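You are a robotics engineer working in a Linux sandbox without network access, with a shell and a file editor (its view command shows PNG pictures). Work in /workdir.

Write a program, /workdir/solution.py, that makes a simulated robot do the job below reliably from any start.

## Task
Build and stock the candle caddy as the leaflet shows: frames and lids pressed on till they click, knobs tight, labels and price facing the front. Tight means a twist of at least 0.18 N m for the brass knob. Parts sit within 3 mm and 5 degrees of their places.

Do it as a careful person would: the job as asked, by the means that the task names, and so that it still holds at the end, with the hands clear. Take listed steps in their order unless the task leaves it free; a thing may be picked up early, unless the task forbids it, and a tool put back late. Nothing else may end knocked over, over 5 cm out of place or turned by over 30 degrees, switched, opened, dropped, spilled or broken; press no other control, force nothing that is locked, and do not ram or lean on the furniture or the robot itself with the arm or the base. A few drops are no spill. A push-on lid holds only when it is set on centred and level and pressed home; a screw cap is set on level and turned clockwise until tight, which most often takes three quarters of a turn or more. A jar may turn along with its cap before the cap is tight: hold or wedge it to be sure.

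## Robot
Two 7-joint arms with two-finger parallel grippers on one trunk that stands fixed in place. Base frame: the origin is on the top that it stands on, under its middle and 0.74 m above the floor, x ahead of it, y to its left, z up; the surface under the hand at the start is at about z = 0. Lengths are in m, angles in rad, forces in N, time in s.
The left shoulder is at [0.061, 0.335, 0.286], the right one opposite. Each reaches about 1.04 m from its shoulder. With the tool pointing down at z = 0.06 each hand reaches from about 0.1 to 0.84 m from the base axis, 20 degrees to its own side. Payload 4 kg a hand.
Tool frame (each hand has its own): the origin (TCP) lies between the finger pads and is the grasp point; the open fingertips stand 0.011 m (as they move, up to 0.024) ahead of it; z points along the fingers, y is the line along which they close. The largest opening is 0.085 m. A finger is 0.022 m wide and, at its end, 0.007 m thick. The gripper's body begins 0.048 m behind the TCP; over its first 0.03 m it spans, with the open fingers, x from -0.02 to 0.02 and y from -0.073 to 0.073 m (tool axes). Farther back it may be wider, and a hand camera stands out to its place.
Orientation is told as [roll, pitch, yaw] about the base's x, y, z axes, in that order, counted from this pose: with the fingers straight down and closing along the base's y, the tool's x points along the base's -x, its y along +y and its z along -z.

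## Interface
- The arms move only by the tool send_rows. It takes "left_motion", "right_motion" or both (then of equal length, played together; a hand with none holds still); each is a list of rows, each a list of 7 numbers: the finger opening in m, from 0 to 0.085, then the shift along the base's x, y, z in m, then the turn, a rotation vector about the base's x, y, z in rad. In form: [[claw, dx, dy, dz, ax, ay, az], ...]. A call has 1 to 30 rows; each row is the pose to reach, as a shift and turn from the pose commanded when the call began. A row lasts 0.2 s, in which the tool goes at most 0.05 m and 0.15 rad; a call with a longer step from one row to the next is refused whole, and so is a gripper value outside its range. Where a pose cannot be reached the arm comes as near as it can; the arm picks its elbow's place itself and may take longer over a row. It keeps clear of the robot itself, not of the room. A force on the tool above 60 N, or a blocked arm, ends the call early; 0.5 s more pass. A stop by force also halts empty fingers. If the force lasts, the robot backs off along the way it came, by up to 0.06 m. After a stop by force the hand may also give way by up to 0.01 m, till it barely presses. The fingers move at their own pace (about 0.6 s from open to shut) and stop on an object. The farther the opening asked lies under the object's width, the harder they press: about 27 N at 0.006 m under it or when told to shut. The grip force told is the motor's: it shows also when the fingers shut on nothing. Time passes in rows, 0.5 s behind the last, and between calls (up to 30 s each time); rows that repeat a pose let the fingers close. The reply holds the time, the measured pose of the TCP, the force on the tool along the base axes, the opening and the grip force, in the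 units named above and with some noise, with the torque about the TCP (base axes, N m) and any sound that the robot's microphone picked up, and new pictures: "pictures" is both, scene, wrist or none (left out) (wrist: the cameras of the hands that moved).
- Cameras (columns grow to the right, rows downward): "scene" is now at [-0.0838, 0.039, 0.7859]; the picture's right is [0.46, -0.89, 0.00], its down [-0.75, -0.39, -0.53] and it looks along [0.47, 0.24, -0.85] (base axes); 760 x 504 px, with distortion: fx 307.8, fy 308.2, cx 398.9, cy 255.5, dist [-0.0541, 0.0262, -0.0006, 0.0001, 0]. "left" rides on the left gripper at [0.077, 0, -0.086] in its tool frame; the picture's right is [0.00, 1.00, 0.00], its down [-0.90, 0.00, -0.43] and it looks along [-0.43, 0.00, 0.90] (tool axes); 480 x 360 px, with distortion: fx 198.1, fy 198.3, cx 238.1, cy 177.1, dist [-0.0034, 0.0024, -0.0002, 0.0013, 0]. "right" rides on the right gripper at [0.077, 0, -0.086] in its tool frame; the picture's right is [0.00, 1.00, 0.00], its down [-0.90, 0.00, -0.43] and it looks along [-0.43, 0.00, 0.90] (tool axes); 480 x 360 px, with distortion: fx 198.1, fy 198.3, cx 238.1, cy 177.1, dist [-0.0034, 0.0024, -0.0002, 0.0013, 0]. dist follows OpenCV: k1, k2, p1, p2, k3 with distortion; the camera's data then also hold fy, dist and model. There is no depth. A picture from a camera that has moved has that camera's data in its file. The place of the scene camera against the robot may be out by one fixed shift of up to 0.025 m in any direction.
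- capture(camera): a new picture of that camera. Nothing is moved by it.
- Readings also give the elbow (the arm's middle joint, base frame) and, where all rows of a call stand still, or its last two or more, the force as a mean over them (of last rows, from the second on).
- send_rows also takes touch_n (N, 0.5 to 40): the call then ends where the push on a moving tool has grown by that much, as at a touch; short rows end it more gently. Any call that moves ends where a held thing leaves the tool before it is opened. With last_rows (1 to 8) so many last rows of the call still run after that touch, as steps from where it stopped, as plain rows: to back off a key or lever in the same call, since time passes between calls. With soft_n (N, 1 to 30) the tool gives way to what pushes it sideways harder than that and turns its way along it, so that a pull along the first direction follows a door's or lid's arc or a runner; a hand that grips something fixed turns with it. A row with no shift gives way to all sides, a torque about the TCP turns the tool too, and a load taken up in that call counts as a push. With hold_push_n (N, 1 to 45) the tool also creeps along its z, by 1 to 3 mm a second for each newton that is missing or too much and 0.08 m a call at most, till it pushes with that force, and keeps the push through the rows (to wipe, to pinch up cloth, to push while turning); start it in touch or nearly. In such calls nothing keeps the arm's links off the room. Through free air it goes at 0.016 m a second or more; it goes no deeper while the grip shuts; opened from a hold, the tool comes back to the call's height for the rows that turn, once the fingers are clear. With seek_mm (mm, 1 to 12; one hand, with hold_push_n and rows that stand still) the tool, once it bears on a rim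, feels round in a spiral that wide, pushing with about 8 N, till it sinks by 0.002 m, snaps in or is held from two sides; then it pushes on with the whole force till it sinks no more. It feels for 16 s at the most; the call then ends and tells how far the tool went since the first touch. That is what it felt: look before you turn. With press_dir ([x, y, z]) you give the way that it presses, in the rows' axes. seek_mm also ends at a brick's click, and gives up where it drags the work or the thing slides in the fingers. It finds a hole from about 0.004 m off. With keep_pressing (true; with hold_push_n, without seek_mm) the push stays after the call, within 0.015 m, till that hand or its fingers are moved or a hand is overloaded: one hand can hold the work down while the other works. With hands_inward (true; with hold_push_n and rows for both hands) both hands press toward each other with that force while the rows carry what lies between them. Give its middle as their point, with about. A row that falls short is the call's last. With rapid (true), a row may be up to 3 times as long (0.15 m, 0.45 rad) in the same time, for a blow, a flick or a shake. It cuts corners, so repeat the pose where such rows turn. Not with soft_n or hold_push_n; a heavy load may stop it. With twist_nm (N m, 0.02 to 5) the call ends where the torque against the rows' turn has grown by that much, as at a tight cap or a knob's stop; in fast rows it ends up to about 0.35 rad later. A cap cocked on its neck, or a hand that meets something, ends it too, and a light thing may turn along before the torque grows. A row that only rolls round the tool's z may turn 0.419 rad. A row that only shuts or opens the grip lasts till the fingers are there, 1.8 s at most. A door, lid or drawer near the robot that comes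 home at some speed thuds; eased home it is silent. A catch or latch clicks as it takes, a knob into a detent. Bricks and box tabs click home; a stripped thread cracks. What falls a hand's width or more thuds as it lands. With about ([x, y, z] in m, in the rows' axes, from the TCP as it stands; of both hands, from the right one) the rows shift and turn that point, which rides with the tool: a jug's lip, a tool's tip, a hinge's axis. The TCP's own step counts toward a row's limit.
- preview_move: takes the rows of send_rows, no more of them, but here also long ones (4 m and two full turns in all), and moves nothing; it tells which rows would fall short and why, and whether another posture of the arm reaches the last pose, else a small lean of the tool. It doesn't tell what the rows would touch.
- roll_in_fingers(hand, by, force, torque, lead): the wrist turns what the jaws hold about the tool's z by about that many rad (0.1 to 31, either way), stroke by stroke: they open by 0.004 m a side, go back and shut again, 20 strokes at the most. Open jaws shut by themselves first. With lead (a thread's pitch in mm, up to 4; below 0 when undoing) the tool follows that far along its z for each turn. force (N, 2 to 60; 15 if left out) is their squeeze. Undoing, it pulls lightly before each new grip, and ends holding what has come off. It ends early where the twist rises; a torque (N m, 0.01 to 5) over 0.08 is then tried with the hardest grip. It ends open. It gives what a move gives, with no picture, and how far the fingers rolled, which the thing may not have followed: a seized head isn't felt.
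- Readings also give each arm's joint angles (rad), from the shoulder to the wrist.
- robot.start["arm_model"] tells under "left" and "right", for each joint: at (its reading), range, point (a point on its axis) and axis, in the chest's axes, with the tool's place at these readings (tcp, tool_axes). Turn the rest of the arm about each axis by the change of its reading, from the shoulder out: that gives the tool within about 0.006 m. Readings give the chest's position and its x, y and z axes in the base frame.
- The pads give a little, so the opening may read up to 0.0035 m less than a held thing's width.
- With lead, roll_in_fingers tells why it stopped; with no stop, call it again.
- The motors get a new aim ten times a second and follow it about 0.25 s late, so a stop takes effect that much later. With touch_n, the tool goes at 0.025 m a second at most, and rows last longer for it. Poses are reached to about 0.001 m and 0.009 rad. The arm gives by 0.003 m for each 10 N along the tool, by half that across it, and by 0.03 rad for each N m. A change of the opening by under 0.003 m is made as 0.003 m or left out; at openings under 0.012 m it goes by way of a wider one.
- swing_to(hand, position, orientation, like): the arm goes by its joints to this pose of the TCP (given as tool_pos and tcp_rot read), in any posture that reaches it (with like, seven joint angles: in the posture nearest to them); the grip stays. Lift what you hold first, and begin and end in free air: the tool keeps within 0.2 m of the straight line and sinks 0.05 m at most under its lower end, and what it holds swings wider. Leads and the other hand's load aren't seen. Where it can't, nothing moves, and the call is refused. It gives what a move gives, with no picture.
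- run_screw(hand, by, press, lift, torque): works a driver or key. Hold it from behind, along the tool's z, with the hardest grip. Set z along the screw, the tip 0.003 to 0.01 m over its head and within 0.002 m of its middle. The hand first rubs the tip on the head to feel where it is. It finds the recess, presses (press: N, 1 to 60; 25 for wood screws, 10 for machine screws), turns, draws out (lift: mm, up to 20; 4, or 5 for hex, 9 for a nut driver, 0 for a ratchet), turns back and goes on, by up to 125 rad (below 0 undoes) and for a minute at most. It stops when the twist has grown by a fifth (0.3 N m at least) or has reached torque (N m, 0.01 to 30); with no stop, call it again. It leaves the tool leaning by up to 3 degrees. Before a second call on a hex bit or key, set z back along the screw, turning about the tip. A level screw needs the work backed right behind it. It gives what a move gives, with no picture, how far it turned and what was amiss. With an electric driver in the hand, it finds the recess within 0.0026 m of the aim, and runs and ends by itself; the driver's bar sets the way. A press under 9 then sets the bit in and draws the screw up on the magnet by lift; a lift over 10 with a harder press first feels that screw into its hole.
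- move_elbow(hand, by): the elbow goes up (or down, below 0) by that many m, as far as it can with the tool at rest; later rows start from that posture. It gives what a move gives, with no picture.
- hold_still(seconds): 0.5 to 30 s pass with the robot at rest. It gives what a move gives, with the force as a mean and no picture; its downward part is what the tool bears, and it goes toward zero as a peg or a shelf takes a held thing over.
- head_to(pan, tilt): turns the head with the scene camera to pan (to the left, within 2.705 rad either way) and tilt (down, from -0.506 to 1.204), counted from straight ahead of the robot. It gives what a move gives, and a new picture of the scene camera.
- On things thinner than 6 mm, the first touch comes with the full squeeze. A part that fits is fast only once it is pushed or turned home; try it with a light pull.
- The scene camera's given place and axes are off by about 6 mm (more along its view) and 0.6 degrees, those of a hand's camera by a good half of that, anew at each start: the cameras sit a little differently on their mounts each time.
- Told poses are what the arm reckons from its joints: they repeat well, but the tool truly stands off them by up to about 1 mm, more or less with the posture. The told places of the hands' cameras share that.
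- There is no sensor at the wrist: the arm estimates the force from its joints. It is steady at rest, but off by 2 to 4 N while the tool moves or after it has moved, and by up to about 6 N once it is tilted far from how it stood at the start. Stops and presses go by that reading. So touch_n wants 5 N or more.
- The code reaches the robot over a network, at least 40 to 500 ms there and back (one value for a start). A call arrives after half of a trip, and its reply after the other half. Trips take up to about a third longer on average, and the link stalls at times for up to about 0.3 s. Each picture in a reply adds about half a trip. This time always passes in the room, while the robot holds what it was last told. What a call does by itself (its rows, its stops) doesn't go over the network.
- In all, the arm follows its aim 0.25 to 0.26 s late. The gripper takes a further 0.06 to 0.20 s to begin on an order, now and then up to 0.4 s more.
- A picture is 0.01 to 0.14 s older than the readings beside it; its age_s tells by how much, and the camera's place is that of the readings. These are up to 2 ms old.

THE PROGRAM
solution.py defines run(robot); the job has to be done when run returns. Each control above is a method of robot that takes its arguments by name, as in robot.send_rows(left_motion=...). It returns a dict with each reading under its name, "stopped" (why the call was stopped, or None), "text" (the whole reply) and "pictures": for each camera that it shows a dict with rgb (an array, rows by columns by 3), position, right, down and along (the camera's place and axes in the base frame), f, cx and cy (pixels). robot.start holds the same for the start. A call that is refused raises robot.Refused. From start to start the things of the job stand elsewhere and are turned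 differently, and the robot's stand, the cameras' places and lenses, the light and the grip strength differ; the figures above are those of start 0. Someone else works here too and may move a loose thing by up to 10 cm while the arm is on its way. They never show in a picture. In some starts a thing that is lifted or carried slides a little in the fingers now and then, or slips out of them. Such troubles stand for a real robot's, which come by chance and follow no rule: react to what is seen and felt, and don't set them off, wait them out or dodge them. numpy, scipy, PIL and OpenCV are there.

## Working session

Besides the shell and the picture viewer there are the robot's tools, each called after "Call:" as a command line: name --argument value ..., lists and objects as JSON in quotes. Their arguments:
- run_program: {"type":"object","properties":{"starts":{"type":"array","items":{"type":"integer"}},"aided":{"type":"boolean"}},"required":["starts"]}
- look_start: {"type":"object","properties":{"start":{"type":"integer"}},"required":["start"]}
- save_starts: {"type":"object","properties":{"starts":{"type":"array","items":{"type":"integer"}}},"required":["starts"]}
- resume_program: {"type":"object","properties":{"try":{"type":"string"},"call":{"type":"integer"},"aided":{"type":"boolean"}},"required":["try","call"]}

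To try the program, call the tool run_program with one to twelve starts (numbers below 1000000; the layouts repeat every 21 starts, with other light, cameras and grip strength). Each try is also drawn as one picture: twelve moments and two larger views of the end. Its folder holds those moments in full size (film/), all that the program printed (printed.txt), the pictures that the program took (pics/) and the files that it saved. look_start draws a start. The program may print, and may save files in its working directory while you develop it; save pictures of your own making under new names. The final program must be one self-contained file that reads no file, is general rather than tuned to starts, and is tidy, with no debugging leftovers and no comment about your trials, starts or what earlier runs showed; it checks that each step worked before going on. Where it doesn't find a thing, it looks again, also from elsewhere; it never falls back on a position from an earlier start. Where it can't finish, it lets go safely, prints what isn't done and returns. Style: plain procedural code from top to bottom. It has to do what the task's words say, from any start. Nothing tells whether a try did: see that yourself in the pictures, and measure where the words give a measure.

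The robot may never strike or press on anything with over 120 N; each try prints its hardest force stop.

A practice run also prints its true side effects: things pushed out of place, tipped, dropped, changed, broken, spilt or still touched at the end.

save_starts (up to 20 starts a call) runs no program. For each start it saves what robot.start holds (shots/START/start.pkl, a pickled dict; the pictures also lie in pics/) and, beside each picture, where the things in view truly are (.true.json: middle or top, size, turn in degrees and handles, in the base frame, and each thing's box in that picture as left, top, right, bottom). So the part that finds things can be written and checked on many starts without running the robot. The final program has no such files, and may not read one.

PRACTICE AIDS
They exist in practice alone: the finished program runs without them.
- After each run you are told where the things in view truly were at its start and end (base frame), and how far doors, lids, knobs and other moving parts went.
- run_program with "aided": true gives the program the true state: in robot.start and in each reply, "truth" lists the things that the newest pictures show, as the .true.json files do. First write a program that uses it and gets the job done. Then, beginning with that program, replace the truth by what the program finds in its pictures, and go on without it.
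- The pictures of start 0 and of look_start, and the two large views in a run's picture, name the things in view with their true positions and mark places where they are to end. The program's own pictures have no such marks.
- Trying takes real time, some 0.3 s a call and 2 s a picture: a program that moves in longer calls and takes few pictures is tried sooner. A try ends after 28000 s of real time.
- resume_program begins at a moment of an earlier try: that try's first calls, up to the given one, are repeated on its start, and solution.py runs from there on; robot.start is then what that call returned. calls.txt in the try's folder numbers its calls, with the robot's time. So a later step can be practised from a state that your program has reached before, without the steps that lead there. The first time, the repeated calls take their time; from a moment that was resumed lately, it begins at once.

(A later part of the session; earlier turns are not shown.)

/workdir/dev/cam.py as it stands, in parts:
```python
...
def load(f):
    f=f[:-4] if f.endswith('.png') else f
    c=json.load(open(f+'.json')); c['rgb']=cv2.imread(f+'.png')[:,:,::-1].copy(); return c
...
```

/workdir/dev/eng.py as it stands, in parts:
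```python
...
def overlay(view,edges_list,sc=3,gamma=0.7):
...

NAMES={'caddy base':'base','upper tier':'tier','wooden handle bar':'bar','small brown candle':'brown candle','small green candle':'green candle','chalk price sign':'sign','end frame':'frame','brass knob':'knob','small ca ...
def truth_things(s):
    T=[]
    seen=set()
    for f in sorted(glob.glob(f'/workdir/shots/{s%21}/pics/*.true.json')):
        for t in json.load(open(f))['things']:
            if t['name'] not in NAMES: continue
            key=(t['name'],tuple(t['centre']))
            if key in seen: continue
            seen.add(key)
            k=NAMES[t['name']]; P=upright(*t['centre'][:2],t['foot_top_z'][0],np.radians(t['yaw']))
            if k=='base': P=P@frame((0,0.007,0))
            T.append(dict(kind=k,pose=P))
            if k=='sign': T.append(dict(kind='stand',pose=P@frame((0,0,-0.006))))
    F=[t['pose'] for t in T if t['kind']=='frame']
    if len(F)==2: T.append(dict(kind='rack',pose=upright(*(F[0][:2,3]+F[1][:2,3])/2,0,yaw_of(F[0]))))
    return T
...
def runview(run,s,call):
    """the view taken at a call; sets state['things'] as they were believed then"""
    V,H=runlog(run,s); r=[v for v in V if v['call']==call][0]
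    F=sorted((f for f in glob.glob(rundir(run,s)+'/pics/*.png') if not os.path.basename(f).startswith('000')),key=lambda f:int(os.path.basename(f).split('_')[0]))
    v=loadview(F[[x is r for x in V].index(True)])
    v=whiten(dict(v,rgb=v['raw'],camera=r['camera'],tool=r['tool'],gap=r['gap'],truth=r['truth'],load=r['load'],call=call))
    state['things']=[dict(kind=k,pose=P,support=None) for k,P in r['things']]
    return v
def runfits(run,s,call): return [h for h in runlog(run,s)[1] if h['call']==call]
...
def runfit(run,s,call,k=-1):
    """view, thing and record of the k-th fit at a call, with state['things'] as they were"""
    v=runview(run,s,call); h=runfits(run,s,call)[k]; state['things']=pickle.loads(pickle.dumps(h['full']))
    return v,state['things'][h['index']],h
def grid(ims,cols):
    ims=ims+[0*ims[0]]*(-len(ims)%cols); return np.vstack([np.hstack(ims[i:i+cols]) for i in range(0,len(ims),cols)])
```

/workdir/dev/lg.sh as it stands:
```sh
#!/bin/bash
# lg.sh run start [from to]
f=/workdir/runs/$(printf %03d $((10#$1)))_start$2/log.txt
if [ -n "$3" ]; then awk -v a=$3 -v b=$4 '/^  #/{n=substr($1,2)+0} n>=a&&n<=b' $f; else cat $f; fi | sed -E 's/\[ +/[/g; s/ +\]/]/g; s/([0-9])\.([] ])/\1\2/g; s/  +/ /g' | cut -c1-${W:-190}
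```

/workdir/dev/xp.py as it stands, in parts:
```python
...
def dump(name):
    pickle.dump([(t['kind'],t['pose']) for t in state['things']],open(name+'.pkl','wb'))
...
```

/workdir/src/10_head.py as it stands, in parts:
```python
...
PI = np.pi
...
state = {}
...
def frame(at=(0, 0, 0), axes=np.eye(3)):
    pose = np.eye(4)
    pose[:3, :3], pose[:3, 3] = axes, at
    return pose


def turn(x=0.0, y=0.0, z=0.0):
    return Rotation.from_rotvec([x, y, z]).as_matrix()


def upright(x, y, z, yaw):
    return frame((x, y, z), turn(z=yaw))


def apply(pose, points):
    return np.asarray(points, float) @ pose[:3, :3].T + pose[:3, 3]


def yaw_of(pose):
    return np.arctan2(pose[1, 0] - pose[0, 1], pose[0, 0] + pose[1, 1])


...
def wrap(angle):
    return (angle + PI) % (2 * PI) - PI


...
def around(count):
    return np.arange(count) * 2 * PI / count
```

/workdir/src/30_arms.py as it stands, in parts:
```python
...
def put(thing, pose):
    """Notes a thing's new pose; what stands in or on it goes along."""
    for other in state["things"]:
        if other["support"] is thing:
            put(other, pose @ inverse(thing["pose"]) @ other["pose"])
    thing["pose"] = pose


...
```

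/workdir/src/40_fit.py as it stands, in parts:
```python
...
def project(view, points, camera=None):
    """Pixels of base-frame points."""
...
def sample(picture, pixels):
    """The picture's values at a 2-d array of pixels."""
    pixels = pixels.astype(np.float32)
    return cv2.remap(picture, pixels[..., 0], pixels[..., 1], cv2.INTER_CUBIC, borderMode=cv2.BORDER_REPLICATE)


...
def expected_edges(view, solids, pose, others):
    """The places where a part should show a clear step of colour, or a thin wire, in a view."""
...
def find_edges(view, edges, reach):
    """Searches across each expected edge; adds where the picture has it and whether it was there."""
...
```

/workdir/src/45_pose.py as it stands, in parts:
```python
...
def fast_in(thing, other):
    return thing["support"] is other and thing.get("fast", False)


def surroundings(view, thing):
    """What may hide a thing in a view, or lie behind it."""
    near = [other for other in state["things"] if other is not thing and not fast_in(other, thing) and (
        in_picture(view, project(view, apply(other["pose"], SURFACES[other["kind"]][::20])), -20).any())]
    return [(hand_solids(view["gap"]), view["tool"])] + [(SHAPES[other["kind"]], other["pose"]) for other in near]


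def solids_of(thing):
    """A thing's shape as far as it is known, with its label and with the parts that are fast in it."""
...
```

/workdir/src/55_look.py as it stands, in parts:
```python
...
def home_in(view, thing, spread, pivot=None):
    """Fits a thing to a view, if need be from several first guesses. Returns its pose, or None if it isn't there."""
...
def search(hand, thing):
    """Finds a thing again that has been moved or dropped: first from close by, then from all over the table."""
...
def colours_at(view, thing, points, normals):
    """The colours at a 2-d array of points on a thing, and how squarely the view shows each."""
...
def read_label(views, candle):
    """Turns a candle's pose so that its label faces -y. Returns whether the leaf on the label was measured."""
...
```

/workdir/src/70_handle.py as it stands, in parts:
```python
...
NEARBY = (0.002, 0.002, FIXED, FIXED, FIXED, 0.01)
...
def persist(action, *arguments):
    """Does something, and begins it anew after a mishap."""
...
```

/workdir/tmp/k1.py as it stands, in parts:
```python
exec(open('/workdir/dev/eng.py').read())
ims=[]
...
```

```bash
cd /workdir; cat > dev/c.sh <<'EOF'
#!/bin/bash
sed -E "s/\[ +/[/g; s/ +\]/]/g; s/([0-9])\.([] ])/\1\2/g; s/  +/ /g; s/sw-?[0-9]+ q7 [-0-9.]+//; s/the force on the tool changed.*w//; s/\{'touch_n': 6\}/T/; s/ tilt 0//; s/; the comm.*//; s/< act < persist.*//; s/ t[0-9]+ / /" | cut -c1-${W:-150}
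EOF
chmod +x dev/c.sh; grep mount runs/027_start13/log.txt | dev/c.sh; dev/lg.sh 27 13 88 160 | grep -E "fit@|front@|MISH|STOP|plan" | grep -v "plan" | dev/c.sh; echo; dev/lg.sh 27 18 84 93 | grep -E "fit@|front@|MISH|STOP" | dev/c.sh;  echo; dev/lg.sh 27 10 150 163 | grep -E "fit@|front@|MISH|STOP" | dev/c.sh
```

```text
 mount right [0 2.1 -6] [-0.5 -0.1 -0.4] base [295.1 211 -0] [-0 0 -81] ERR 0.2 -1.1 -0.0 yaw -0.0
 mount left [0.3 -3.1 -2.9] [-0.2 0.4 -0.4] base [294.1 211.9 -0] [-0 -0 -80.4] ERR -0.8 -0.3 -0.0 yaw 0.6
 #88 l 14 T p[282.3 297.9 65.6] F[1 1 -2] gap46.8  STOP 
 fit@92 brown candle q0.97 n58 x1 moved [-1.4 0 0] [-0 -0 -0] at [280.7 297.3 11.7] ERR -1.3 0.3 -0.3 yaw 0.6
 front@92 False turned 22.0 off camera -172 ERR -1.3 0.3 -0.3 yaw 22.6
 fit@96 brown candle q0.78 n71 x17 moved [0.1 0.9 0] [0 0 0] at [281.5 297.6 11.7] ERR -0.5 0.6 -0.3 yaw 22.6
 front@96 True turned 42.3 off camera -29 ERR -0.5 0.6 -0.3 yaw 64.9
!!! MISHAP ('the brown candle does not sit right',) call 96 inspect < install 
 fit@99 base q0.95 n431 x1 moved [0.3 0.2 0] [-0 0 -1] at [295.4 211.9 -0] ERR 0.5 -0.3 -0.0 yaw 0.6
 fit@99 brown candle q0.95 n58 x1 moved [-0.9 -0.2 0] [-0 0 -0] at [281 297.5 11.7] ERR -1.0 0.5 -0.3 yaw 64.9
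 fit@103 brown candle q0.93 n63 x5 moved [-1 -0.7 0] [-0 0 0] at [279.8 297 11.7] ERR -2.2 0.0 -0.3 yaw 64.9
 fit@107 brown candle HELD q0.80 n49 x5 moved [1 -0.2 -0.5] [3 -2 -0] at [281.3 294.3 52] ERR -1.7 1.3 0.0 yaw 64.7
 front@107 False turned -162.0 off camera -93 ERR -1.7 1.3 0.0 yaw -97.3
 fit@107 base q0.96 n339 x1 moved [0.1 -0.2 0] [-0 -0 -3] at [295.2 211.7 -0] ERR 0.3 -0.4 -0.0 yaw 0.4
 #109 l 14 T p[281.8 294.3 64.8] F[-1 3 -1] gap46.4  STOP 
 fit@113 brown candle q1.00 n59 x1 moved [0.7 -0.4 0] [-0 0 -0] at [280.9 294.8 11.7] ERR -1.1 0.8 -0.3 yaw 64.4
 front@113 False turned -56.0 off camera 161 ERR -1.1 0.8 -0.3 yaw 8.4
 fit@117 brown candle q0.98 n46 x1 moved [0.8 0.9 -0] [0 0 -0] at [281 293.6 11.7] ERR -1.0 -0.4 -0.3 yaw 8.4
 front@117 False turned 0.0 off camera 1 ERR -1.0 -0.4 -0.3 yaw 8.4
 fit@120 brown candle q0.75 n55 x17 moved [-0.3 0.1 0] [-0 -0 0] at [281.3 293.8 11.7] ERR -0.7 -0.2 -0.3 yaw 8.4
 front@120 True turned -7.1 off camera -14 ERR -0.7 -0.2 -0.3 yaw 1.4
!!! MISHAP ('the brown candle does not sit right',) call 120 inspect < install 
 fit@126 base q0.99 n193 x1 moved [0.8 0.2 0] [0 -0 -7] at [295.6 210.9 -0] ERR 0.7 -1.2 -0.0 yaw 0.0
 fit@126 brown candle q0.94 n68 x1 moved [-0.4 0.3 0] [-0 0 -0] at [282.8 293 11.7] ERR 0.8 -1.0 -0.3 yaw 1.0
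 fit@130 brown candle q0.91 n80 x5 moved [-0 0.5 0] [-0 0 -0] at [283 292.7 11.7] ERR 1.0 -1.3 -0.3 yaw 1.0
 fit@134 brown candle HELD q0.97 n95 x1 moved [1.5 0.4 -0.9] [-9 4 0] at [280.4 295.6 52.9] ERR 0.4 0.6 0.9 yaw 1.0
 front@134 True turned 0.2 off camera -15 ERR 0.4 0.6 0.9 yaw 1.1
 fit@134 base q0.97 n431 x1 moved [-0.1 0.2 0] [-0 -0 0] at [295.8 211 -0] ERR 0.8 -1.1 -0.0 yaw 0.1
 #136 r 14 T p[283.9 296 64.4] F[-2 -1 0] gap46.4  STOP 
 fit@140 brown candle q0.82 n69 x5 moved [0.5 0.5 0] [-0 0 -0] at [283 294.6 11.7] ERR 1.0 -0.4 -0.3 yaw 5.1
 front@140 True turned -4.5 off camera -11 ERR 1.0 -0.4 -0.3 yaw 0.5
!!! MISHAP ('the brown candle does not sit right',) call 140 inspect < install 
 fit@143 base q0.98 n512 x1 moved [-0.2 -0.1 0] [0 -0 -0] at [295.7 211.2 -0] ERR 0.7 -0.9 -0.0 yaw 0.0
 fit@143 brown candle q0.99 n83 x1 moved [0.1 -0.2 0] [-0 -0 0] at [282.7 294.7 11.7] ERR 0.7 -0.3 -0.3 yaw 0.5
 fit@148 brown candle q0.76 n102 x5 moved [0.8 0.2 0] [-0 -0 0] at [283 294 11.7] ERR 1.0 -0.0 -0.3 yaw 0.5
 fit@152 brown candle HELD q0.91 n105 x5 moved [0.7 0.3 -1.6] [1 2 0] at [281.2 294 53] ERR 0.2 -0.0 2.0 yaw 0.9
 front@152 True turned -0.3 off camera 1 ERR 0.2 -0.0 2.0 yaw 0.6
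 fit@152 base q0.91 n446 x5 moved [0.1 0.2 0] [0 -0 1] at [295.9 211.2 0] ERR 0.9 -0.9 0.0 yaw 0.1
 #155 r 14 T p[283.5 295.5 63.3] F[-1 -0 -0] gap46.8  STOP 
 fit@159 brown candle q0.98 n79 x1 moved [0.5 -0.3 0] [-0 -0 0] at [282.3 294.6 11.7] ERR 0.3 -0.4 -0.3 yaw 0.1
 front@159 True turned -0.5 off camera 1 ERR 0.3 -0.4 -0.3 yaw -0.4

 fit@86 brown candle q0.81 n65 x5 moved [0.3 -0.5 0] [-0 -0 0] at [348.7 344.8 11.7] ERR -0.3 -0.2 -0.3 yaw -2.8
 front@86 False turned 30.0 off camera 2 ERR -0.3 -0.2 -0.3 yaw 27.2
 fit@89 brown candle q0.77 n65 x17 moved [-0.7 -0.4 0] [-0 0 0] at [348 345.1 11.7] ERR -1.0 0.1 -0.3 yaw 27.2
 front@89 False turned 4.0 off camera 3 ERR -1.0 0.1 -0.3 yaw 31.2
 fit@92 brown candle q0.65 n57 x17 moved [0.1 -0.3 -0] [-0 0 -0] at [347.8 344.8 11.7] ERR -1.2 -0.2 -0.3 yaw 31.2
 front@92 True turned -31.0 off camera 11 ERR -1.2 -0.2 -0.3 yaw 0.2
!!! MISHAP ('the brown candle does not sit right',) call 92 inspect < install 
 fit@95 base q1.00 n640 x1 moved [0 -0.2 0] [0 -0 -0] at [361 261 -0] ERR -0.9 -0.0 -0.0 yaw 0.2
 fit@95 brown candle q0.88 n59 x17 moved [-0.1 0.6 -0] [-0 -0 -0] at [348.2 345 11.7] ERR -0.8 0.0 -0.3 yaw 0.2

 fit@155 green candle HELD q0.68 n38 x5 moved [-0.1 -2 -0.9] [17 -2 0] at [289.1 233.5 52.5] ERR 1.1 -0.5 0.5 yaw -51.3
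 front@155 True turned 53.7 off camera 21 ERR 1.1 -0.5 0.5 yaw 2.4
 fit@155 base q0.94 n450 x2 moved [-0.2 0.3 0] [0 -0 0] at [290.9 233.2 -0] ERR 0.7 -0.0 -0.0 yaw -0.2
 #158 l 14 T p[294.7 235.4 66.1] F[1 -1 1] gap46.9  STOP 
 fit@162 green candle q0.97 n56 x1 moved [0.7 -0.1 0] [0 0 -0] at [291.1 233.9 11.7] ERR 0.1 -1.1 -0.3 yaw 2.8
 front@162 True turned -4.3 off camera 25 ERR 0.1 -1.1 -0.3 yaw -1.5
!!! MISHAP ('the green candle does not sit right',) call 162 inspect < install 
```

```bash
cd /workdir; python3 - <<'EOF'
import re,glob
for s in (7,8,9,10,12,14,15,17,18):
    L=open(f'/workdir/runs/027_start{s}/log.txt').read().split('\n'); out=[]; on=False
    for l in L:
        if ' - face_front' in l: on=True; out.append([])
        elif l.startswith('=='): on=False
        elif on:
            m=re.search(r'front@(\d+) (\w+) turned (\S+) off camera (\S+) .* yaw (\S+)',l)
            if m: out[-1].append(f"{m[2][0]}{m[3]}/c{m[4]}/e{m[5]}")
            elif 'touch_n' in l: out[-1].append('TURN')
    print(s,' | '.join(' '.join(o) for o in out))
EOF
dev/lg.sh 27 13 60 88 | grep -E "fit@|front@|MISH|plan" | dev/c.sh | tail -14
```

```text
7 T-2.3/c-2/e-1.1 | T-0.4/c-4/e0.7 | T-0.9/c-3/e-0.9 | T-3.8/c22/e-3.9 TURN T0.3/c18/e-3.8 | T-0.6/c-5/e-0.5
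8 T1.0/c-1/e0.3 | T0.9/c-1/e0.5 | T1.0/c-1/e0.1 | T0.6/c1/e0.0 | T0.4/c-1/e0.7
9 T-2.9/c-9/e-2.5 TURN T-0.1/c-11/e-2.3 | T1.4/c10/e-1.2 | T-0.8/c12/e-2.0 | T-0.3/c-11/e-2.4 | T1.3/c7/e0.8 TURN T-0.1/c11/e0.6
10 T0.0/c10/e-1.0 | T0.2/c11/e-0.7 | T-3.3/c13/e-4.3 TURN T-0.1/c11/e-4.4 | T2.3/c5/e0.6 TURN T1.3/c9/e0.4 | T0.4/c9/e-1.5
12 T0.1/c-8/e0.8 | T-0.4/c-6/e0.4 | T-0.6/c-6/e0.4 | T0.7/c15/e0.8 | T1.4/c-9/e0.5 TURN T0.1/c-7/e0.3
14 T-0.4/c-1/e-0.9 | T2.2/c-1/e-0.7 | T-0.6/c-1/e-1.0 | T-0.1/c-1/e-0.5 | T0.4/c-2/e0.6
15 T1.0/c-6/e0.7 | T-0.8/c-4/e-0.6 | T-1.2/c-3/e-1.3 | T-2.3/c-3/e-2.2 | T-0.9/c-4/e-1.0
17 T1.0/c-6/e1.1 | T1.8/c-5/e0.4 | T-1.3/c-4/e-0.2 | T-0.5/c19/e-2.2 | T-2.8/c-2/e-3.0 TURN T0.3/c-5/e-3.4
18 T-1.1/c15/e-0.5 | T0.5/c-8/e-1.3 | T-0.7/c-9/e-1.0 | T-0.7/c-8/e-0.0 | T0.1/c-9/e0.8
 plan brown candle [0.32 0.484] left e0.84 head 60 lean 0.2 5.0s
 fit@70 brown candle q1.00 n64 x1 moved [3.1 -0.9 0] [0 -0 -0] at [323.1 483.1 0] ERR -0.9 0.1 0.0 yaw -157.0
 front@70 False turned 178.0 off camera -178 ERR -0.9 0.1 0.0 yaw 21.0
 fit@74 brown candle q0.96 n72 x1 moved [-0.3 -0 -0] [-0 0 0] at [323.3 483.1 -0] ERR -0.7 0.1 -0.0 yaw 21.0
 front@74 True turned -20.2 off camera 22 ERR -0.7 0.1 -0.0 yaw 0.8
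 plan brown candle [0.323 0.483] left e2.53 head 135 lean 0.4 1.7s
 plan brown candle [0.323 0.483] left e2.53 head 135 lean 0.4 1.4s
 fit@78 green candle q1.00 n20 x1 moved [2.8 1 -0] [0 -0 0] at [334.8 577 -0] ERR -1.2 0.0 -0.0 yaw -42.0
 fit@78 brown candle q0.90 n65 x17 moved [-0.1 -0.2 -0] [0 0 0] at [323.5 483.3 -0] ERR -0.5 0.3 -0.0 yaw 0.8
 plan brown candle [0.323 0.483] left e2.37 head 120 lean 0.2 1.3s
 fit@82 brown candle q0.95 n53 x1 moved [1.1 -0.8 0] [-0 -0 0] at [322.7 484.4 0] ERR -1.3 1.4 0.0 yaw 0.8
 fit@86 brown candle HELD q0.88 n58 x5 moved [-0.1 -1 -0.3] [6 -2 0] at [279 297.3 51.8] ERR -2.0 -0.7 -0.2 yaw 0.5
 front@86 False turned -76.0 off camera -74 ERR -2.0 -0.7 -0.2 yaw -75.5
 fit@86 base q0.96 n346 x1 moved [-0.1 1.1 0] [-0 -0 1] at [295.2 212.1 -0] ERR 0.3 -0.1 -0.0 yaw 0.6
```

```bash
cd /workdir; cat > tmp/lab_data.py <<'EOF'
exec(open('/workdir/dev/eng.py').read())
import re,sys
D=[]
for s in range(7,19):
    ctx=''
    for l in open(f'/workdir/runs/027_start{s}/log.txt'):
        if l.startswith('=='): ctx=l.split()[2]
        m=re.search(r'front@(\d+) (\w+) turned (\S+) off camera (\S+) ERR .* yaw (\S+) tilt (\S+)',l)
        if not m or ctx=='sign': continue
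        c=int(m[1]); H=runfits(27,s,c); k=[i for i,h in enumerate(H) if 'candle' in h['full'][h['index']]['kind'] and 'start' in h]
        if not k: continue
        v,t,h=runfit(27,s,c,k[-1]); P=h['result']
        if P is None: continue
        put(t,P)
        T=[x for x in v['truth'] if NAMES.get(x['name'])==t['kind']]
        x=min(T,key=lambda x:np.hypot(x['centre'][0]-P[0,3],x['centre'][1]-P[1,3])+abs(x['foot_top_z'][0]-P[2,3]))
        v={k:(a.astype(np.float16) if k=='rgb' else a) for k,a in v.items() if k not in('raw','truth')}
        D.append(dict(s=s,call=c,ctx=ctx,view=v,things=state['things'],index=h['index'],true=x,ok=m[2]=='True',err=float(m[5]),off=float(m[4]),held=h['spread'][2]==0.005,start=h['start'],spread=h['spread'],pivot=h['pivot']))
pickle.dump(D,open('/workdir/tmp/lab.pkl','wb')); print(len(D))
for d in D:
    if d['ok'] and abs(d['err'])>2.4: 
        P=d['things'][d['index']]['pose']; e=P[:2,3]-d['true']['centre'][:2]; h=np.radians(d['true']['yaw'])
        print(d['s'],d['call'],d['ctx'],d['held'],'err',d['err'],'off',d['off'],'lateral, depth',(1000*turn(z=-h)[:2,:2]@e).round(1))
E=np.array([d['err'] for d in D if d['ok']]); print(len(E),np.median(E),np.percentile(abs(E),[50,75,90,95]))
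EOF
python3 tmp/lab_data.py
```

```text
281
7 361 lid False err -3.9 off 22.0 lateral, depth [2.4 0.2]
7 370 lid False err -3.8 off 18.0 lateral, depth [2.3 0.8]
9 135 green False err -2.5 off 31.0 lateral, depth [-0.1 -0.4]
9 194 lid False err -2.5 off -9.0 lateral, depth [ 0.6 -0.7]
9 354 green True err -2.5 off 30.0 lateral, depth [ 0.2 -0.6]
9 380 brown True err -3.1 off 32.0 lateral, depth [-0.2 -0.6]
10 289 lid False err -4.3 off 13.0 lateral, depth [ 0.7 -0.6]
10 298 lid False err -4.4 off 11.0 lateral, depth [ 1.2 -0.5]
10 375 green True err -3.1 off 33.0 lateral, depth [1.4 0.6]
13 96 brown False err 64.9 off -29.0 lateral, depth [-0.7 -0.4]
14 116 green False err -3.8 off 33.0 lateral, depth [0.6 0.3]
17 400 lid False err -3.0 off -2.0 lateral, depth [ 1.1 -1.7]
17 409 lid False err -3.4 off -5.0 lateral, depth [ 0.5 -1.8]
208 -0.3 [0.6  1.   1.93 2.5 ]
```

```bash
cd /workdir; cat > tmp/lab_pic.py <<'EOF'
exec(open('/workdir/dev/eng.py').read())
D=pickle.load(open('/workdir/tmp/lab.pkl','rb')); ims=[]
for s,c in ((7,361),(10,289),(17,400),(9,194),(13,96),(18,86),(14,116),(8,None)):
    d=[d for d in D if d['s']==s and (d['call']==c or c is None and d['ctx']=='lid')][0]
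    v=dict(d['view'],rgb=d['view']['rgb'].astype(np.float32)); state['things']=d['things']; t=d['things'][d['index']]
    e=expected_edges(v,solids_of(t),t['pose'],surroundings(v,t)); e=find_edges(v,e,2)
    im=overlay(v,[e],4,0.6); x,y=(project(v,apply(t['pose'],(0,0,0.04)))*4).astype(int)
    im=cv2.copyMakeBorder(im,200,200,200,200,0); ims.append(im[y+30:y+370,x+50:x+350])
cv2.imwrite('/workdir/tmp/k1.png',grid(ims,4))
EOF
python3 tmp/lab_pic.py
```

```text
(no output)
```

View /workdir/tmp/k1.png

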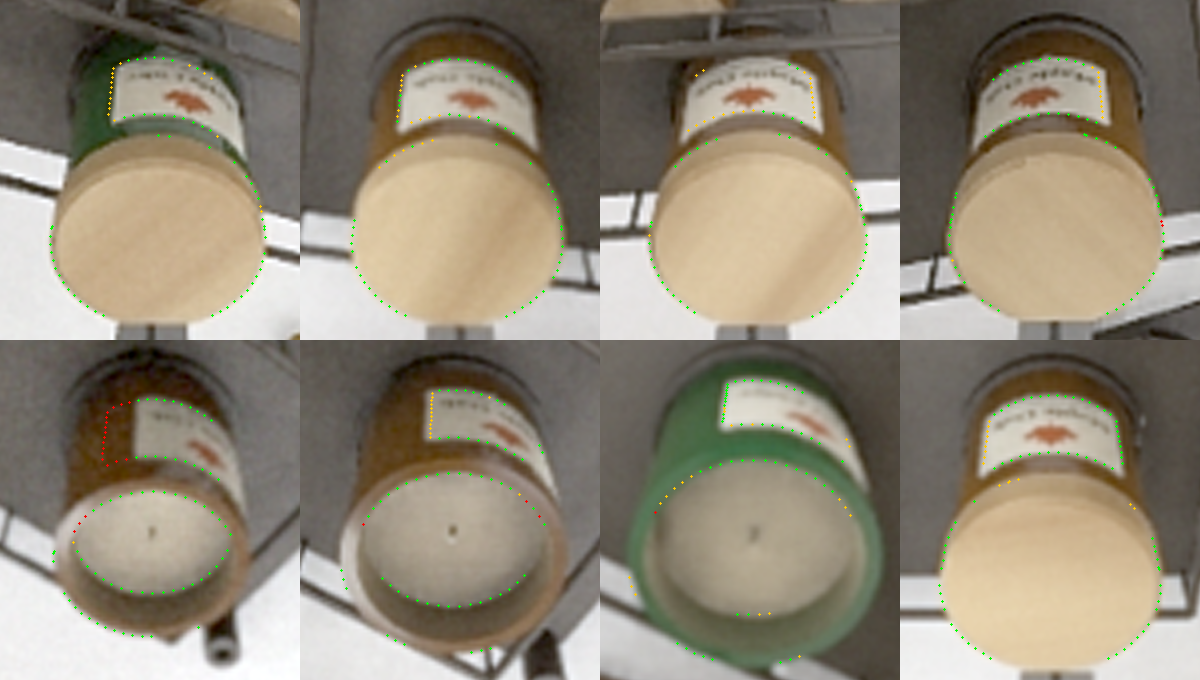

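```bash
cd /workdir; cat > tmp/lab_eval.py <<'EOF'
exec(open('/workdir/dev/eng.py').read())
import sys
D=pickle.load(open('/workdir/tmp/lab.pkl','rb'))
def load(d):
    v=dict(d['view'],rgb=d['view']['rgb'].astype(np.float32)); state['things']=pickle.loads(pickle.dumps(d['things'])); return v,state['things'][d['index']]
def err(d,t): return np.degrees(wrap(yaw_of(t['pose'])-np.radians(d['true']['yaw'])))
def stats(n,E):
    E=np.array(E); print(n,len(E),'med',np.median(E).round(2),'rms',np.sqrt((E**2).mean()).round(2),'pct',np.percentile(abs(E),[50,75,90,95,100]).round(1))
EOF
cat > tmp/k2.py <<'EOF'
exec(open('/workdir/tmp/lab_eval.py').read())
L=[d for d in D if d['ctx']=='lid']
R={}
for d in L:
    v,t=load(d); read_label([v],t); R.setdefault('now',[]).append(err(d,t))
    v,t=load(d); t['front']=False; put(t,home_in(v,t,NEARBY)); read_label([v],t); R.setdefault('lid only',[]).append(err(d,t))
    V=runview(27,d['s'],d['call']); lids=[x for x in V['truth'] if x['name']=='small candle lid']; x=min(lids,key=lambda x:np.linalg.norm(np.array(x['centre'])-d['true']['centre']))
    o=1000*turn(z=-np.radians(d['true']['yaw']))[:2,:2]@(np.array(x['centre'])-d['true']['centre'])[:2]
    if abs(R['now'][-1])>1.9: print(d['s'],d['call'],'now %.1f lid only %.1f'%(R['now'][-1],R['lid only'][-1]),'lid off',o.round(1),'tilt',x['tilt'],d['true']['tilt'], x['foot_top_z'],d['true']['foot_top_z'])
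for k in R: stats(k,R[k])
EOF
python3 tmp/k2.py
```

```text
7 361 now -3.9 lid only -4.0 lid off [-33.1  -0.7] tilt 0 0 [0.068, 0.085] [0.131, 0.193]
7 370 now -3.8 lid only -3.7 lid off [-33.    2.6] tilt 0 0 [0.068, 0.085] [0.131, 0.193]
9 194 now -2.5 lid only -2.6 lid off [280.1 188.9] tilt 0 0 [0.0, 0.017] [0.012, 0.074]
9 205 now -2.3 lid only -2.4 lid off [286.5 179. ] tilt 0 0 [0.0, 0.017] [0.012, 0.074]
9 272 now -2.0 lid only -2.1 lid off [-85.3   0.2] tilt 0 0 [0.068, 0.085] [0.012, 0.074]
9 420 now -2.4 lid only -3.9 lid off [0. 0.] tilt 0 0 [0.188, 0.205] [0.131, 0.193]
10 289 now -4.3 lid only -4.5 lid off [0. 0.] tilt 0 0 [0.068, 0.085] [0.012, 0.074]
10 298 now -4.4 lid only -4.2 lid off [0. 0.] tilt 0 0 [0.068, 0.085] [0.012, 0.074]
15 356 now -2.2 lid only -2.4 lid off [0. 0.] tilt 0 0 [0.188, 0.205] [0.131, 0.193]
17 373 now -2.2 lid only -2.2 lid off [0. 0.] tilt 0 0 [0.188, 0.205] [0.131, 0.193]
17 400 now -3.0 lid only -3.1 lid off [0. 0.] tilt 0 0 [0.188, 0.205] [0.131, 0.193]
17 409 now -3.4 lid only -3.5 lid off [0. 0.] tilt 0 0 [0.188, 0.205] [0.131, 0.193]
now 52 med -0.59 rms 1.65 pct [0.8 1.3 2.9 3.8 4.4]
lid only 52 med -0.57 rms 1.8 pct [0.9 2.1 3.4 3.9 4.5]
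```

```bash
cd /workdir; cat > tmp/k2.py <<'EOF'
exec(open('/workdir/tmp/lab_eval.py').read())
ims=[]
for s,c in ((10,289),(7,361),(17,400),(10,228),(8,None),(14,None)):
    d=([d for d in D if d['s']==s and d['call']==c] or [d for d in D if d['s']==s and d['ctx']=='lid'])[0]
    v,t=load(d); P=upright(*t['pose'][:3,3],np.radians(d['true']['yaw']))
    eye=v['camera'][:3,3]; 
    # picture on the plane through the axis, square to the level line of sight
    h=np.arctan2(*(eye-P[:3,3])[[1,0]]); Q=upright(*P[:3,3],h+PI/2)
    x,z=np.meshgrid(np.arange(-0.032,0.032,0.00016),np.arange(0.085,-0.035,-0.00036))
    im=sample(v['rgb'],project(v,apply(Q,np.dstack([x,0*x,z])))); im=(255*np.clip(im*0.9,0,1)**0.6).astype(np.uint8)[:,:,::-1].copy()
    r=0.0236/np.sqrt(1-(0.0236/np.linalg.norm((eye-P[:3,3])[:2]))**2)
    for xx in (-r,0,r): im[::4,int((xx+0.032)/0.00016)]=(0,0,255)
    cv2.putText(im,f"{s} {d['call']} {d['err']}",(5,20),0,0.6,(0,255,255),2); ims.append(im)
cv2.imwrite('/workdir/tmp/k1.png',grid(ims,3))
EOF
python3 tmp/k2.py
```

```text
(no output)
```

View /workdir/tmp/k1.png

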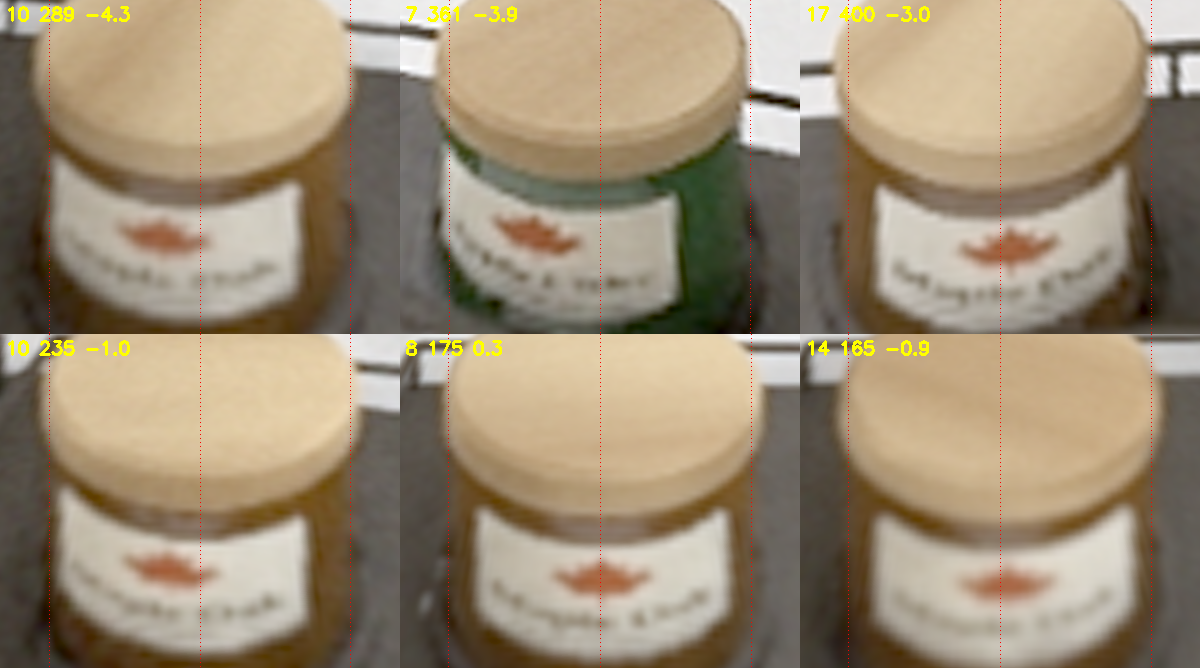

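```bash
cd /workdir; cat > tmp/k2.py <<'EOF'
exec(open('/workdir/tmp/lab_eval.py').read())
old=read_label
def new(views, candle):
    angles, heights = np.meshgrid(around(180), np.r_[0.013, 0.016, 0.057, 0.059, np.linspace(0.035, 0.049, 8), 0.024, 0.026])
    normals = np.dstack([np.sin(angles), -np.cos(angles), np.zeros_like(angles)])
    paper = 0
    for view in views:
        colours, weights = colours_at(view, candle, 0.0235 * normals + heights[..., None] * (0, 0, 1), normals)
        lighter = np.log(colours[4:12, :, 0].mean(0) / colours[:4, :, 0].mean(0))
        tinted = np.abs(np.log(colours[4:, :, 0] / colours[4:, :, 1])).min(0)
        paper = paper + np.clip(np.minimum((lighter - 0.13) / 0.08,(TH-tinted)/0.04), -1, 1) * np.minimum(weights[2:12].min(0), 0.1)
    off = np.abs(wrap(angles[0][:, None] - angles[0]))
    direction = angles[0, np.argmax((paper * (np.clip(8 * (0.82 - off), 0, 1) + 0.05 * np.cos(off))).sum(1))]
    redness, shown = np.log(colours[4:12, :, 0] / colours[4:12, :, 1]).mean(0), weights[2:12].min(0) > 0
    measured = False
    for _ in range(3):
        off = wrap(angles[0] - direction)
        leaf, flanks = np.abs(off) < 0.4, (np.abs(np.abs(off) - 0.53) < 0.13) & shown
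        if not flanks.any() or not shown[np.abs(off) < 0.3].all() or np.median(paper[flanks]) <= 0:
            break
        excess = np.maximum(redness - np.median(redness[flanks]) - 0.04, 0) * leaf
        measured = excess.max() > 0.08
        if measured:
            direction += (excess * off).sum() / excess.sum()
    candle["pose"] = candle["pose"] @ frame(axes=turn(z=direction))
    return measured
for name,f,TH in (('old',old,0),('new',new,0.1),('new',new,0.14)):
    R=[]
    for d in D:
        v,t=load(d)
        for o in state['things']:
            if fast_in(o,t): 
                o['pose']=t['pose']@o['seat']; put(t,home_in(v,t,NEARBY))
        eye=v['camera'][:3,3]-t['pose'][:3,3]; off=np.degrees(wrap(np.arctan2(eye[1],eye[0])+PI/2-np.radians(d['true']['yaw'])))
        ok=f([v],t); R.append((ok,err(d,t),off,d['ctx']=='lid',d['s'],d['call']))
    R=np.array(R); ok=R[:,0]>0
    stats(f'{name}{TH} ok',R[ok,1]); stats('   lids',R[ok&(R[:,3]>0),1])
    print('   missed near front',R[~ok&(abs(R[:,2])<40)][:,[4,5,2,1]].round().astype(int).tolist(),'gross',R[ok&(abs(R[:,1])>3)][:,[4,5,2,1]].round(1).tolist())
    m=~ok&(abs(R[:,2])<100); print('   guess err when unmeasured',np.sort(abs(R[m,1])).round().astype(int))
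EOF
python3 tmp/k2.py
```

```text
old0 ok 208 med -0.28 rms 4.6 pct [ 0.6  1.   1.5  1.9 64.9]
   lids 52 med -0.35 rms 0.79 pct [0.6 0.9 1.4 1.5 1.8]
   missed near front [[7, 333, 29, 23], [9, 339, -15, -3], [9, 386, 28, 21], [9, 389, 29, 23], [13, 117, 9, 8], [18, 86, 31, 27], [18, 89, 35, 31]] gross [[9.0, 380.0, 26.7, -3.1], [10.0, 375.0, 28.5, -3.1], [13.0, 96.0, 35.7, 64.9], [14.0, 116.0, 27.9, -3.8]]
   guess err when unmeasured [  1   1   1   1   1   2   2   2   2   2   2   2   3   3   3   3   3   3   3   3   4   5   6   8  16  21  23  23  27  31  77  86  90  90 115]
new0.1 ok 212 med -0.31 rms 0.95 pct [0.6 1.  1.5 1.9 3.8]
   lids 51 med -0.35 rms 0.79 pct [0.6 0.9 1.4 1.5 1.8]
   missed near front [[9, 339, -15, -3], [13, 117, 9, 10], [18, 419, -8, 29]] gross [[9.0, 380.0, 26.7, -3.1], [10.0, 375.0, 28.5, -3.1], [14.0, 116.0, 27.9, -3.8]]
   guess err when unmeasured [  0   0   0   0   1   1   1   1   1   1   1   1   1   2   2   2   3   3   3   3   4   5   6  10  16  29  77  86  90  90 115]
new0.14 ok 213 med -0.3 rms 0.95 pct [0.6 1.  1.5 1.9 3.8]
   lids 52 med -0.35 rms 0.79 pct [0.6 0.9 1.4 1.5 1.8]
   missed near front [[9, 339, -15, -3], [13, 117, 9, 8]] gross [[9.0, 380.0, 26.7, -3.1], [10.0, 375.0, 28.5, -3.1], [14.0, 116.0, 27.9, -3.8]]
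   guess err when unmeasured [  0   1   1   1   1   1   1   2   2   2   2   2   2   3   3   3   3   3   3   3   4   5   6   8  16  77  86  90  90 115]
```

```bash
cd /workdir; dev/lg.sh 27 10 473 494 | sed 's/ t[0-9]* / /' | grep -v "fit@" | cut -c1-210 | head -40; grep -A1 "^  #477" runs/027_start10/log.txt | cut -c1-600
```

```text
 #473 r swing_to p[236.3 50.8 379.7] F[0 -3 -1] gap85.1 sw7 q7 0.25
 #474 r 5 p[271.9 125.9 320.6] F[-1 -2 2] gap85.1 sw8 q7 0.26
 plan bar [0.164 0.356] right e2.96 head 180 lean 0.0 0.7s
 - fetch
 plan bar [0.164 0.356] right e2.96 head 180 lean 0.0 0.6s
 #477 r 11 p[170 246.3 173.7] F[-1 0 0] gap38.3 sw16 q7 0.21
 TEXT ['right hand out of reach, approached as far as the arm can: row 10 (row 10: the arm would meet the other arm; short by 0.033 m and 0.0 rad)']
!!! MISHAP ('the right hand fell short',) call 477 follow < travel < approach < fetch < take_up < bring < install < act < persist < run
 - look_ahead
 plan bar [0.164 0.356] right e2.98 head 180 lean 0.0 0.6s
 #478 r 9 p[272.3 124.3 320.2] F[0 -1 0] gap85.1 sw7 q7 0.26
 plan bar [0.164 0.356] right e2.98 head 180 lean 0.0 0.6s
 - fetch
 plan bar [0.164 0.356] right e2.98 head 180 lean 0.0 0.5s
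 #481 r 11 p[168.7 246 174.1] F[-1 -2 -1] gap37.6 sw19 q7 0.20
 TEXT ['right hand out of reach, approached as far as the arm can: row 10 (row 10: the arm would meet the other arm; short by 0.033 m and 0.0 rad)']
!!! MISHAP ('the right hand fell short',) call 481 follow < travel < approach < fetch < take_up < bring < install < act < persist < run
 - look_ahead
 plan bar [0.164 0.356] right e3.14 head 180 lean 0.0 0.5s
 #482 r 9 p[272.7 124.7 320.3] F[1 -2 0] gap84.8 sw9 q7 0.25
 plan bar [0.164 0.356] right e3.14 head 180 lean 0.0 0.4s
 - fetch
 plan bar [0.164 0.356] right e3.14 head 180 lean 0.0 0.4s
 #485 r 11 p[170 246.6 173.9] F[1 -2 -1] gap38.0 sw15 q7 0.20
 TEXT ['right hand out of reach, approached as far as the arm can: row 10 (row 10: the arm would meet the other arm; short by 0.033 m and 0.0 rad)']
!!! MISHAP ('the right hand fell short',) call 485 follow < travel < approach < fetch < take_up < bring < install < act < persist < run
 - look_ahead
 plan bar [0.164 0.356] right e3.41 head 180 lean 0.2 1.2s
 #486 r 9 p[272.7 128.2 321.9] F[-0 -1 -1] gap85.1 sw8 q7 0.23
 plan bar [0.164 0.356] right e3.41 head 180 lean 0.2 1.1s
 - fetch
 plan bar [0.164 0.356] right e3.41 head 180 lean 0.2 1.0s
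 #489 r 21 p[169.5 249.9 107.1] F[-0 -1 -0] gap38.3 sw-69 q7 0.45
 plan bar [0.163 0.358] right e3.67 head 180 lean 0.2 0.6s
 #492 r 5 {'touch_n': 6} p[169.3 249.9 107.5] F[-0 -1 -1] gap38.3 sw-69 q7 0.45
 TEXT ['right hand out of reach, approached as far as the arm can: row 1 (row 1: the arm would meet the other arm; short by 0.004 m and 0.017 rad)']
!!! MISHAP ('the right hand fell short',) call 492 follow < lower < fetch < take_up < bring < install < act < persist < run
 - look_ahead
 plan bar [0.163 0.358] right e3.89 head 180 lean 0.2 0.7s
 #493 r 12 p[169 249.6 107.6] F[-1 -1 -0] gap84.8 sw-70 q7 0.45
  #477 t979 r 11  p[170.  246.3 173.7] F[-1.  0.  0.] gap38.3 sw16 q7 0.21
     TEXT ['right hand out of reach, approached as far as the arm can: row 10 (row 10: the arm would meet the other arm; short by 0.033 m and 0.0 rad)']
```

```bash
cd /workdir; dev/lg.sh 27 17 471 492 | dev/c.sh | head -30; echo; dev/lg.sh 27 12 486 566 | grep -E "fit@|front@|MISH|STOP|plan" | dev/c.sh | sed 's/ at \[[^]]*\]//' | awk 'NR<14 || NR>33'
```

```text
 #472 l 4 p[575.1 516.1 93.4] F[-1 -0 -1] gap0.0  STOP the held thing left the tool
!!! MISHAP ('the knob has slipped out',) call 472 follow < glide < rise < fetch < take_up < bring < install 
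 #473 l 3 p[574.4 516.1 143.5] F[-2 1 -2] gap0.0 
 - search
 #474 l 7 p[622.5 468.8 308.9] F[-0 1 1] gap0.0 
 fit@476 knob NONE q0.00 n0 x17 moved [0 0 0] [0 0 0] at [575.1 515.6 0] ERR 2.1 46.6 6.0 yaw 0.0 tilt 134
 - examine knob 3 [576 468 0] [0 0 0]
 #477 l 8 p[600.1 443.5 127.3] F[-2 1 -2] gap0.0 
 #480 l 17 p[588.8 499.7 128] F[-0 0 1] gap0.0 
 #483 l 21 p[581.8 478.7 132.9] F[-3 1 -1] gap0.0 
 #484 l 10 p[577.2 469.4 132.5] F[-1 0 -2] gap0.0 
 examined@486 (0, 0) q0.28 n35 | (2, 0) q0.36 n44 | (1, 0) q0.60 n81 -> None 30s
 #487 l 21 p[592.5 524.9 308] F[-1 -1 -1] gap0.0 
 #488 l 14 p[600.8 577.1 308.6] F[-1 0 -2] gap0.0 
 fit@490 knob NONE q0.00 n0 x17 moved [0 0 0] [0 0 0] at [575.1 515.6 0] ERR 2.1 46.6 6.0 yaw 0.0 tilt 134
 - examine knob 3 [32 484 0] [0 0 0]
 #491 l 21 p[52.9 556 338.5] F[-0 0 -2] gap0.0 
 #492 l 8 p[31.8 518 290.6] F[-1 -0 4] gap0.0  STOP the force on the tool passed its limit at 62 
 TEXT ['stops so far: 1, the hardest at 62 N']
!!! MISHAP ('stopped in row 6 (left hand): the force on the tool passed its limit at 62 N (the readings are from after the stop)
 - search

 #488 l roll_in_fingers {'by': 16, 'force': 20, 'lead': np.float64(1.0), 'torque': 0.25} p[379.9 364.7 277.3] F[-0 -1 -0] gap38.0  STOP the twist at t
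 #490 l roll_in_fingers {'by': 2, 'force': 20, 'lead': np.float64(1.0), 'torque': 0.32} p[379.9 364.2 278.2] F[2 -1 -1] gap38.0  STOP the twist at the
 fit@495 sign q0.92 n59 x17 moved [-3.5 -7 -0] [-0 -0 -98] ERR -1.2 -0.1 -0.0 yaw -0.2
 front@495 False turned 0.0 off camera 1 ERR -1.2 -0.1 -0.0 yaw -0.2
 fit@498 sign q0.87 n93 x17 moved [-1.6 -0.4 -0] [-0 0 2] ERR -0.2 -1.4 -0.0 yaw -0.0
 front@498 True turned 0.0 off camera -21 ERR -0.2 -1.4 -0.0 yaw -0.0
 plan sign [0.569 0.687] left e2.12 head -90 lean 0.2 0.1s
 plan sign [0.569 0.687] left e2.12 head -90 lean 0.2 0.1s
 fit@501 stand q0.97 n103 x1 moved [-4.9 -6.9 0] [-0 -0 -90] 
 fit@501 sign q0.90 n118 x17 moved [4.4 7.7 -0] [0 0 91] ERR -0.6 -1.4 -0.0 yaw 0.0
 plan sign [0.568 0.687] left e2.17 head -90 lean 0.2 0.2s
 fit@505 sign q1.00 n103 x1 moved [0 1.2 -0] [-0 0 -6] ERR -1.7 -1.8 -0.0 yaw -0.3
 fit@509 sign HELD q1.00 n73 x3 moved [-0.5 -0.3 4.7] [9 -19 -3] ERR -3.0 -1.8 -0.0 yaw -0.1
 fit@537 sign HELD q0.98 n80 x1 moved [0.5 0 -0.2] [-1 14 -0] ERR -1.8 -0.8 -0.1 yaw 0.5 tilt 1
 fit@537 base q0.74 n360 x5 moved [-0.2 -0.1 0] [0 -0 -1] ERR -0.4 -1.2 0.0 yaw 1.2
 #538 l 3 T p[458.6 227.4 63] F[2 -2 0] gap60.0  STOP 
 fit@541 sign HELD q1.00 n80 x1 moved [0.4 0 -0] [-1 11 -0] ERR -1.5 -1.9 -0.4 yaw -0.0 tilt 1
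 fit@541 base q0.78 n380 x5 moved [-0.1 -0.2 0] [0 0 -0] ERR -0.2 -1.2 0.0 yaw 1.2
 #544 l 14 T p[461.3 227.3 54.9] F[1 0 2] gap60.0  STOP 
 fit@547 sign HELD q0.99 n81 x1 moved [-0.1 -0 -0.1] [0 -2 -0] ERR -1.7 -0.9 -0.2 yaw 0.4 tilt 1
 fit@547 base q0.74 n337 x5 moved [0.2 0.3 0] [0 -0 -0] ERR -0.5 -1.0 0.0 yaw 1.2
 #549 l 14 T p[461.3 231.2 55] F[2 -1 -1] gap60.0  STOP 
!!! MISHAP ('the sign does not go into its place',) call 550 set_down < bring < install 
 fit@553 sign HELD q1.00 n82 x1 moved [-0.2 0 0.3] [-1 -5 1] ERR -2.2 -1.7 -0.6 yaw -0.1 tilt 1
 fit@553 base q0.75 n346 x5 moved [-0.3 -0.3 0] [0 0 0] ERR -0.3 -1.3 0.0 yaw 1.2
 #555 l 14 T p[460.9 228.8 54.8] F[1 -2 1] gap60.0  STOP 
 fit@558 sign HELD q1.00 n81 x1 moved [-0 0 -0.4] [-0 -1 1] ERR -2.3 -1.9 0.0 yaw -0.5
 fit@558 base q0.75 n345 x5 moved [0.1 0.2 0] [0 0 -0] ERR -0.4 -1.2 0.0 yaw 1.2
 #561 l 14 T p[460.6 229.2 54.9] F[2 -2 0] gap60.0  STOP 
 fit@564 sign HELD q0.99 n81 x1 moved [-0.1 0 0.5] [-1 -2 1] ERR -2.4 -1.4 -0.6 yaw -0.1
 fit@564 base q0.80 n365 x5 moved [0.1 -0 0] [0 -0 2] ERR -0.4 -1.2 0.0 yaw 1.3
```

```bash
cd /workdir; cat > dev/probes.py <<'EOF'
import re,sys,glob,collections
R=collections.defaultdict(list)
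for f in sorted(glob.glob(f'/workdir/runs/{int(sys.argv[1]):03d}_start*/log.txt')):
    kind=None;on=False
    for l in open(f):
        if l.startswith('== install'): kind=l.split(' call')[0].split()[-1]
        if l.startswith(' - '):
            on=l.startswith(' - set_down')
            if on: R[kind].append(0)
        if on and 'HELD' in l: R[kind][-1]+=1
for k,v in R.items(): print(k,''.join(str(min(n,9)) for n in v))
EOF
python3 dev/probes.py 27; for s in 7 8 9 14 18; do grep -A1 "sign HELD" runs/027_start$s/log.txt | grep -E "fit@" | dev/c.sh | sed 's/ at \[[^]]*\]//; s/fit@[0-9]*//' | paste - - | cut -c1-200 | tail -3; done; dev/lg.sh 27 12 509 536 | grep -E "fit@|STOP" | dev/c.sh | sed 's/ at \[[^]]*\]//; s/fit@[0-9]*//; s/moved.*ERR//'| paste - - - | cut -c1-200
```

```text
candle 11111111111111111111111111111111111111111111111111111
lid 111111111111111111111111111111111111111111111
frame 111111111111111111
tier 111111111
bar 11111111
knob 4211111112111991111191
sign 93111111111
  sign HELD q1.00 n107 x1 moved [0.1 -0 -0.3] [2 2 -0] ERR -1.4 -0.6 0.5 yaw -0.4	  base q0.63 n281 x5 moved [0.1 0.8 0] [0 -0 -1] ERR -0.6 -0.2 -0.0 yaw -0.2
  sign HELD q0.98 n87 x1 moved [0.9 0 -0.2] [-0 28 1] ERR -0.3 -0.8 0.1 yaw 0.2	  base q0.82 n369 x5 moved [0.3 0.4 0] [0 -0 -2] ERR -0.4 -0.9 -0.0 yaw 0.3
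  sign HELD q0.97 n102 x1 moved [-0.1 0.1 0.3] [-3 -3 1] ERR 2.3 -0.4 -0.5 yaw 0.1	  base q0.63 n281 x5 moved [2.7 0.8 0] [0 0 11] ERR 0.8 -0.8 0.0 yaw -0.4
  sign HELD q0.93 n88 x5 moved [0.9 0 0.1] [-1 29 0] ERR -0.2 0.0 -0.1 yaw -0.7	  base q0.64 n283 x5 moved [0.7 -1.1 0] [0 -0 3] ERR -0.6 1.1 -0.0 yaw -0.5
  sign HELD q0.98 n116 x1 moved [0.2 0.2 0.2] [-5 7 2] ERR 1.1 1.0 -0.3 yaw -0.8	  base q0.73 n334 x5 moved [0 0.8 0] [0 0 1] ERR 0.5 0.2 -0.0 yaw 0.2
 #510 l 3 T p[458.9 229.6 64.4] F[1 -2 2] gap60.0  STOP 	  sign HELD q1.00 n67 x1  -2.0 -1.0 -0.0 yaw 0.0 tilt 2	  base q0.77 n372 x5  -0.7 -1.0 -0.0 yaw 1.2
 #514 l 3 T p[460 229.2 63.8] F[2 -1 1] gap60.0  STOP 	  sign HELD q1.00 n67 x1  -1.9 -1.7 0.0 yaw 0.5 tilt 1	  base q0.80 n384 x5  -0.6 -1.3 0.0 yaw 1.4
 #518 l 3 T p[459.2 230 64.6] F[2 -1 -0] gap60.0  STOP 	  sign HELD q1.00 n67 x1  -2.7 -1.5 -0.1 yaw 0.5 tilt 2	  base q0.79 n382 x5  -0.3 -1.2 0.0 yaw 1.2
 #522 l 3 T p[459.3 228.5 64.7] F[1 -1 1] gap60.0  STOP 	  sign HELD q1.00 n68 x1  -2.3 -1.1 -0.6 yaw 0.0 tilt 2	  base q0.74 n357 x5  -0.5 -0.8 0.0 yaw 1.2
 #526 l 3 T p[460.7 228.2 63.5] F[2 -0 3] gap60.0  STOP 	  sign HELD q1.00 n68 x1  -2.0 -1.6 -0.5 yaw -0.1 tilt 1	  base q0.78 n378 x5  -0.7 -1.1 0.0 yaw 1.2
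 #530 l 3 T p[460.9 230.2 63.3] F[1 -1 0] gap60.0  STOP 	  sign HELD q1.00 n67 x1  -2.6 -1.7 -0.3 yaw 0.4 tilt 1	  base q0.77 n370 x5  -0.6 -0.9 0.0 yaw 1.3
 #534 l 3 T p[458.2 230.1 63.4] F[1 -1 1] gap60.0  STOP 	  sign HELD q0.98 n80 x1  -1.8 -0.8 -0.1 yaw 0.5 tilt 1	  base q0.74 n360 x5  -0.4 -1.2 0.0 yaw 1.2
```

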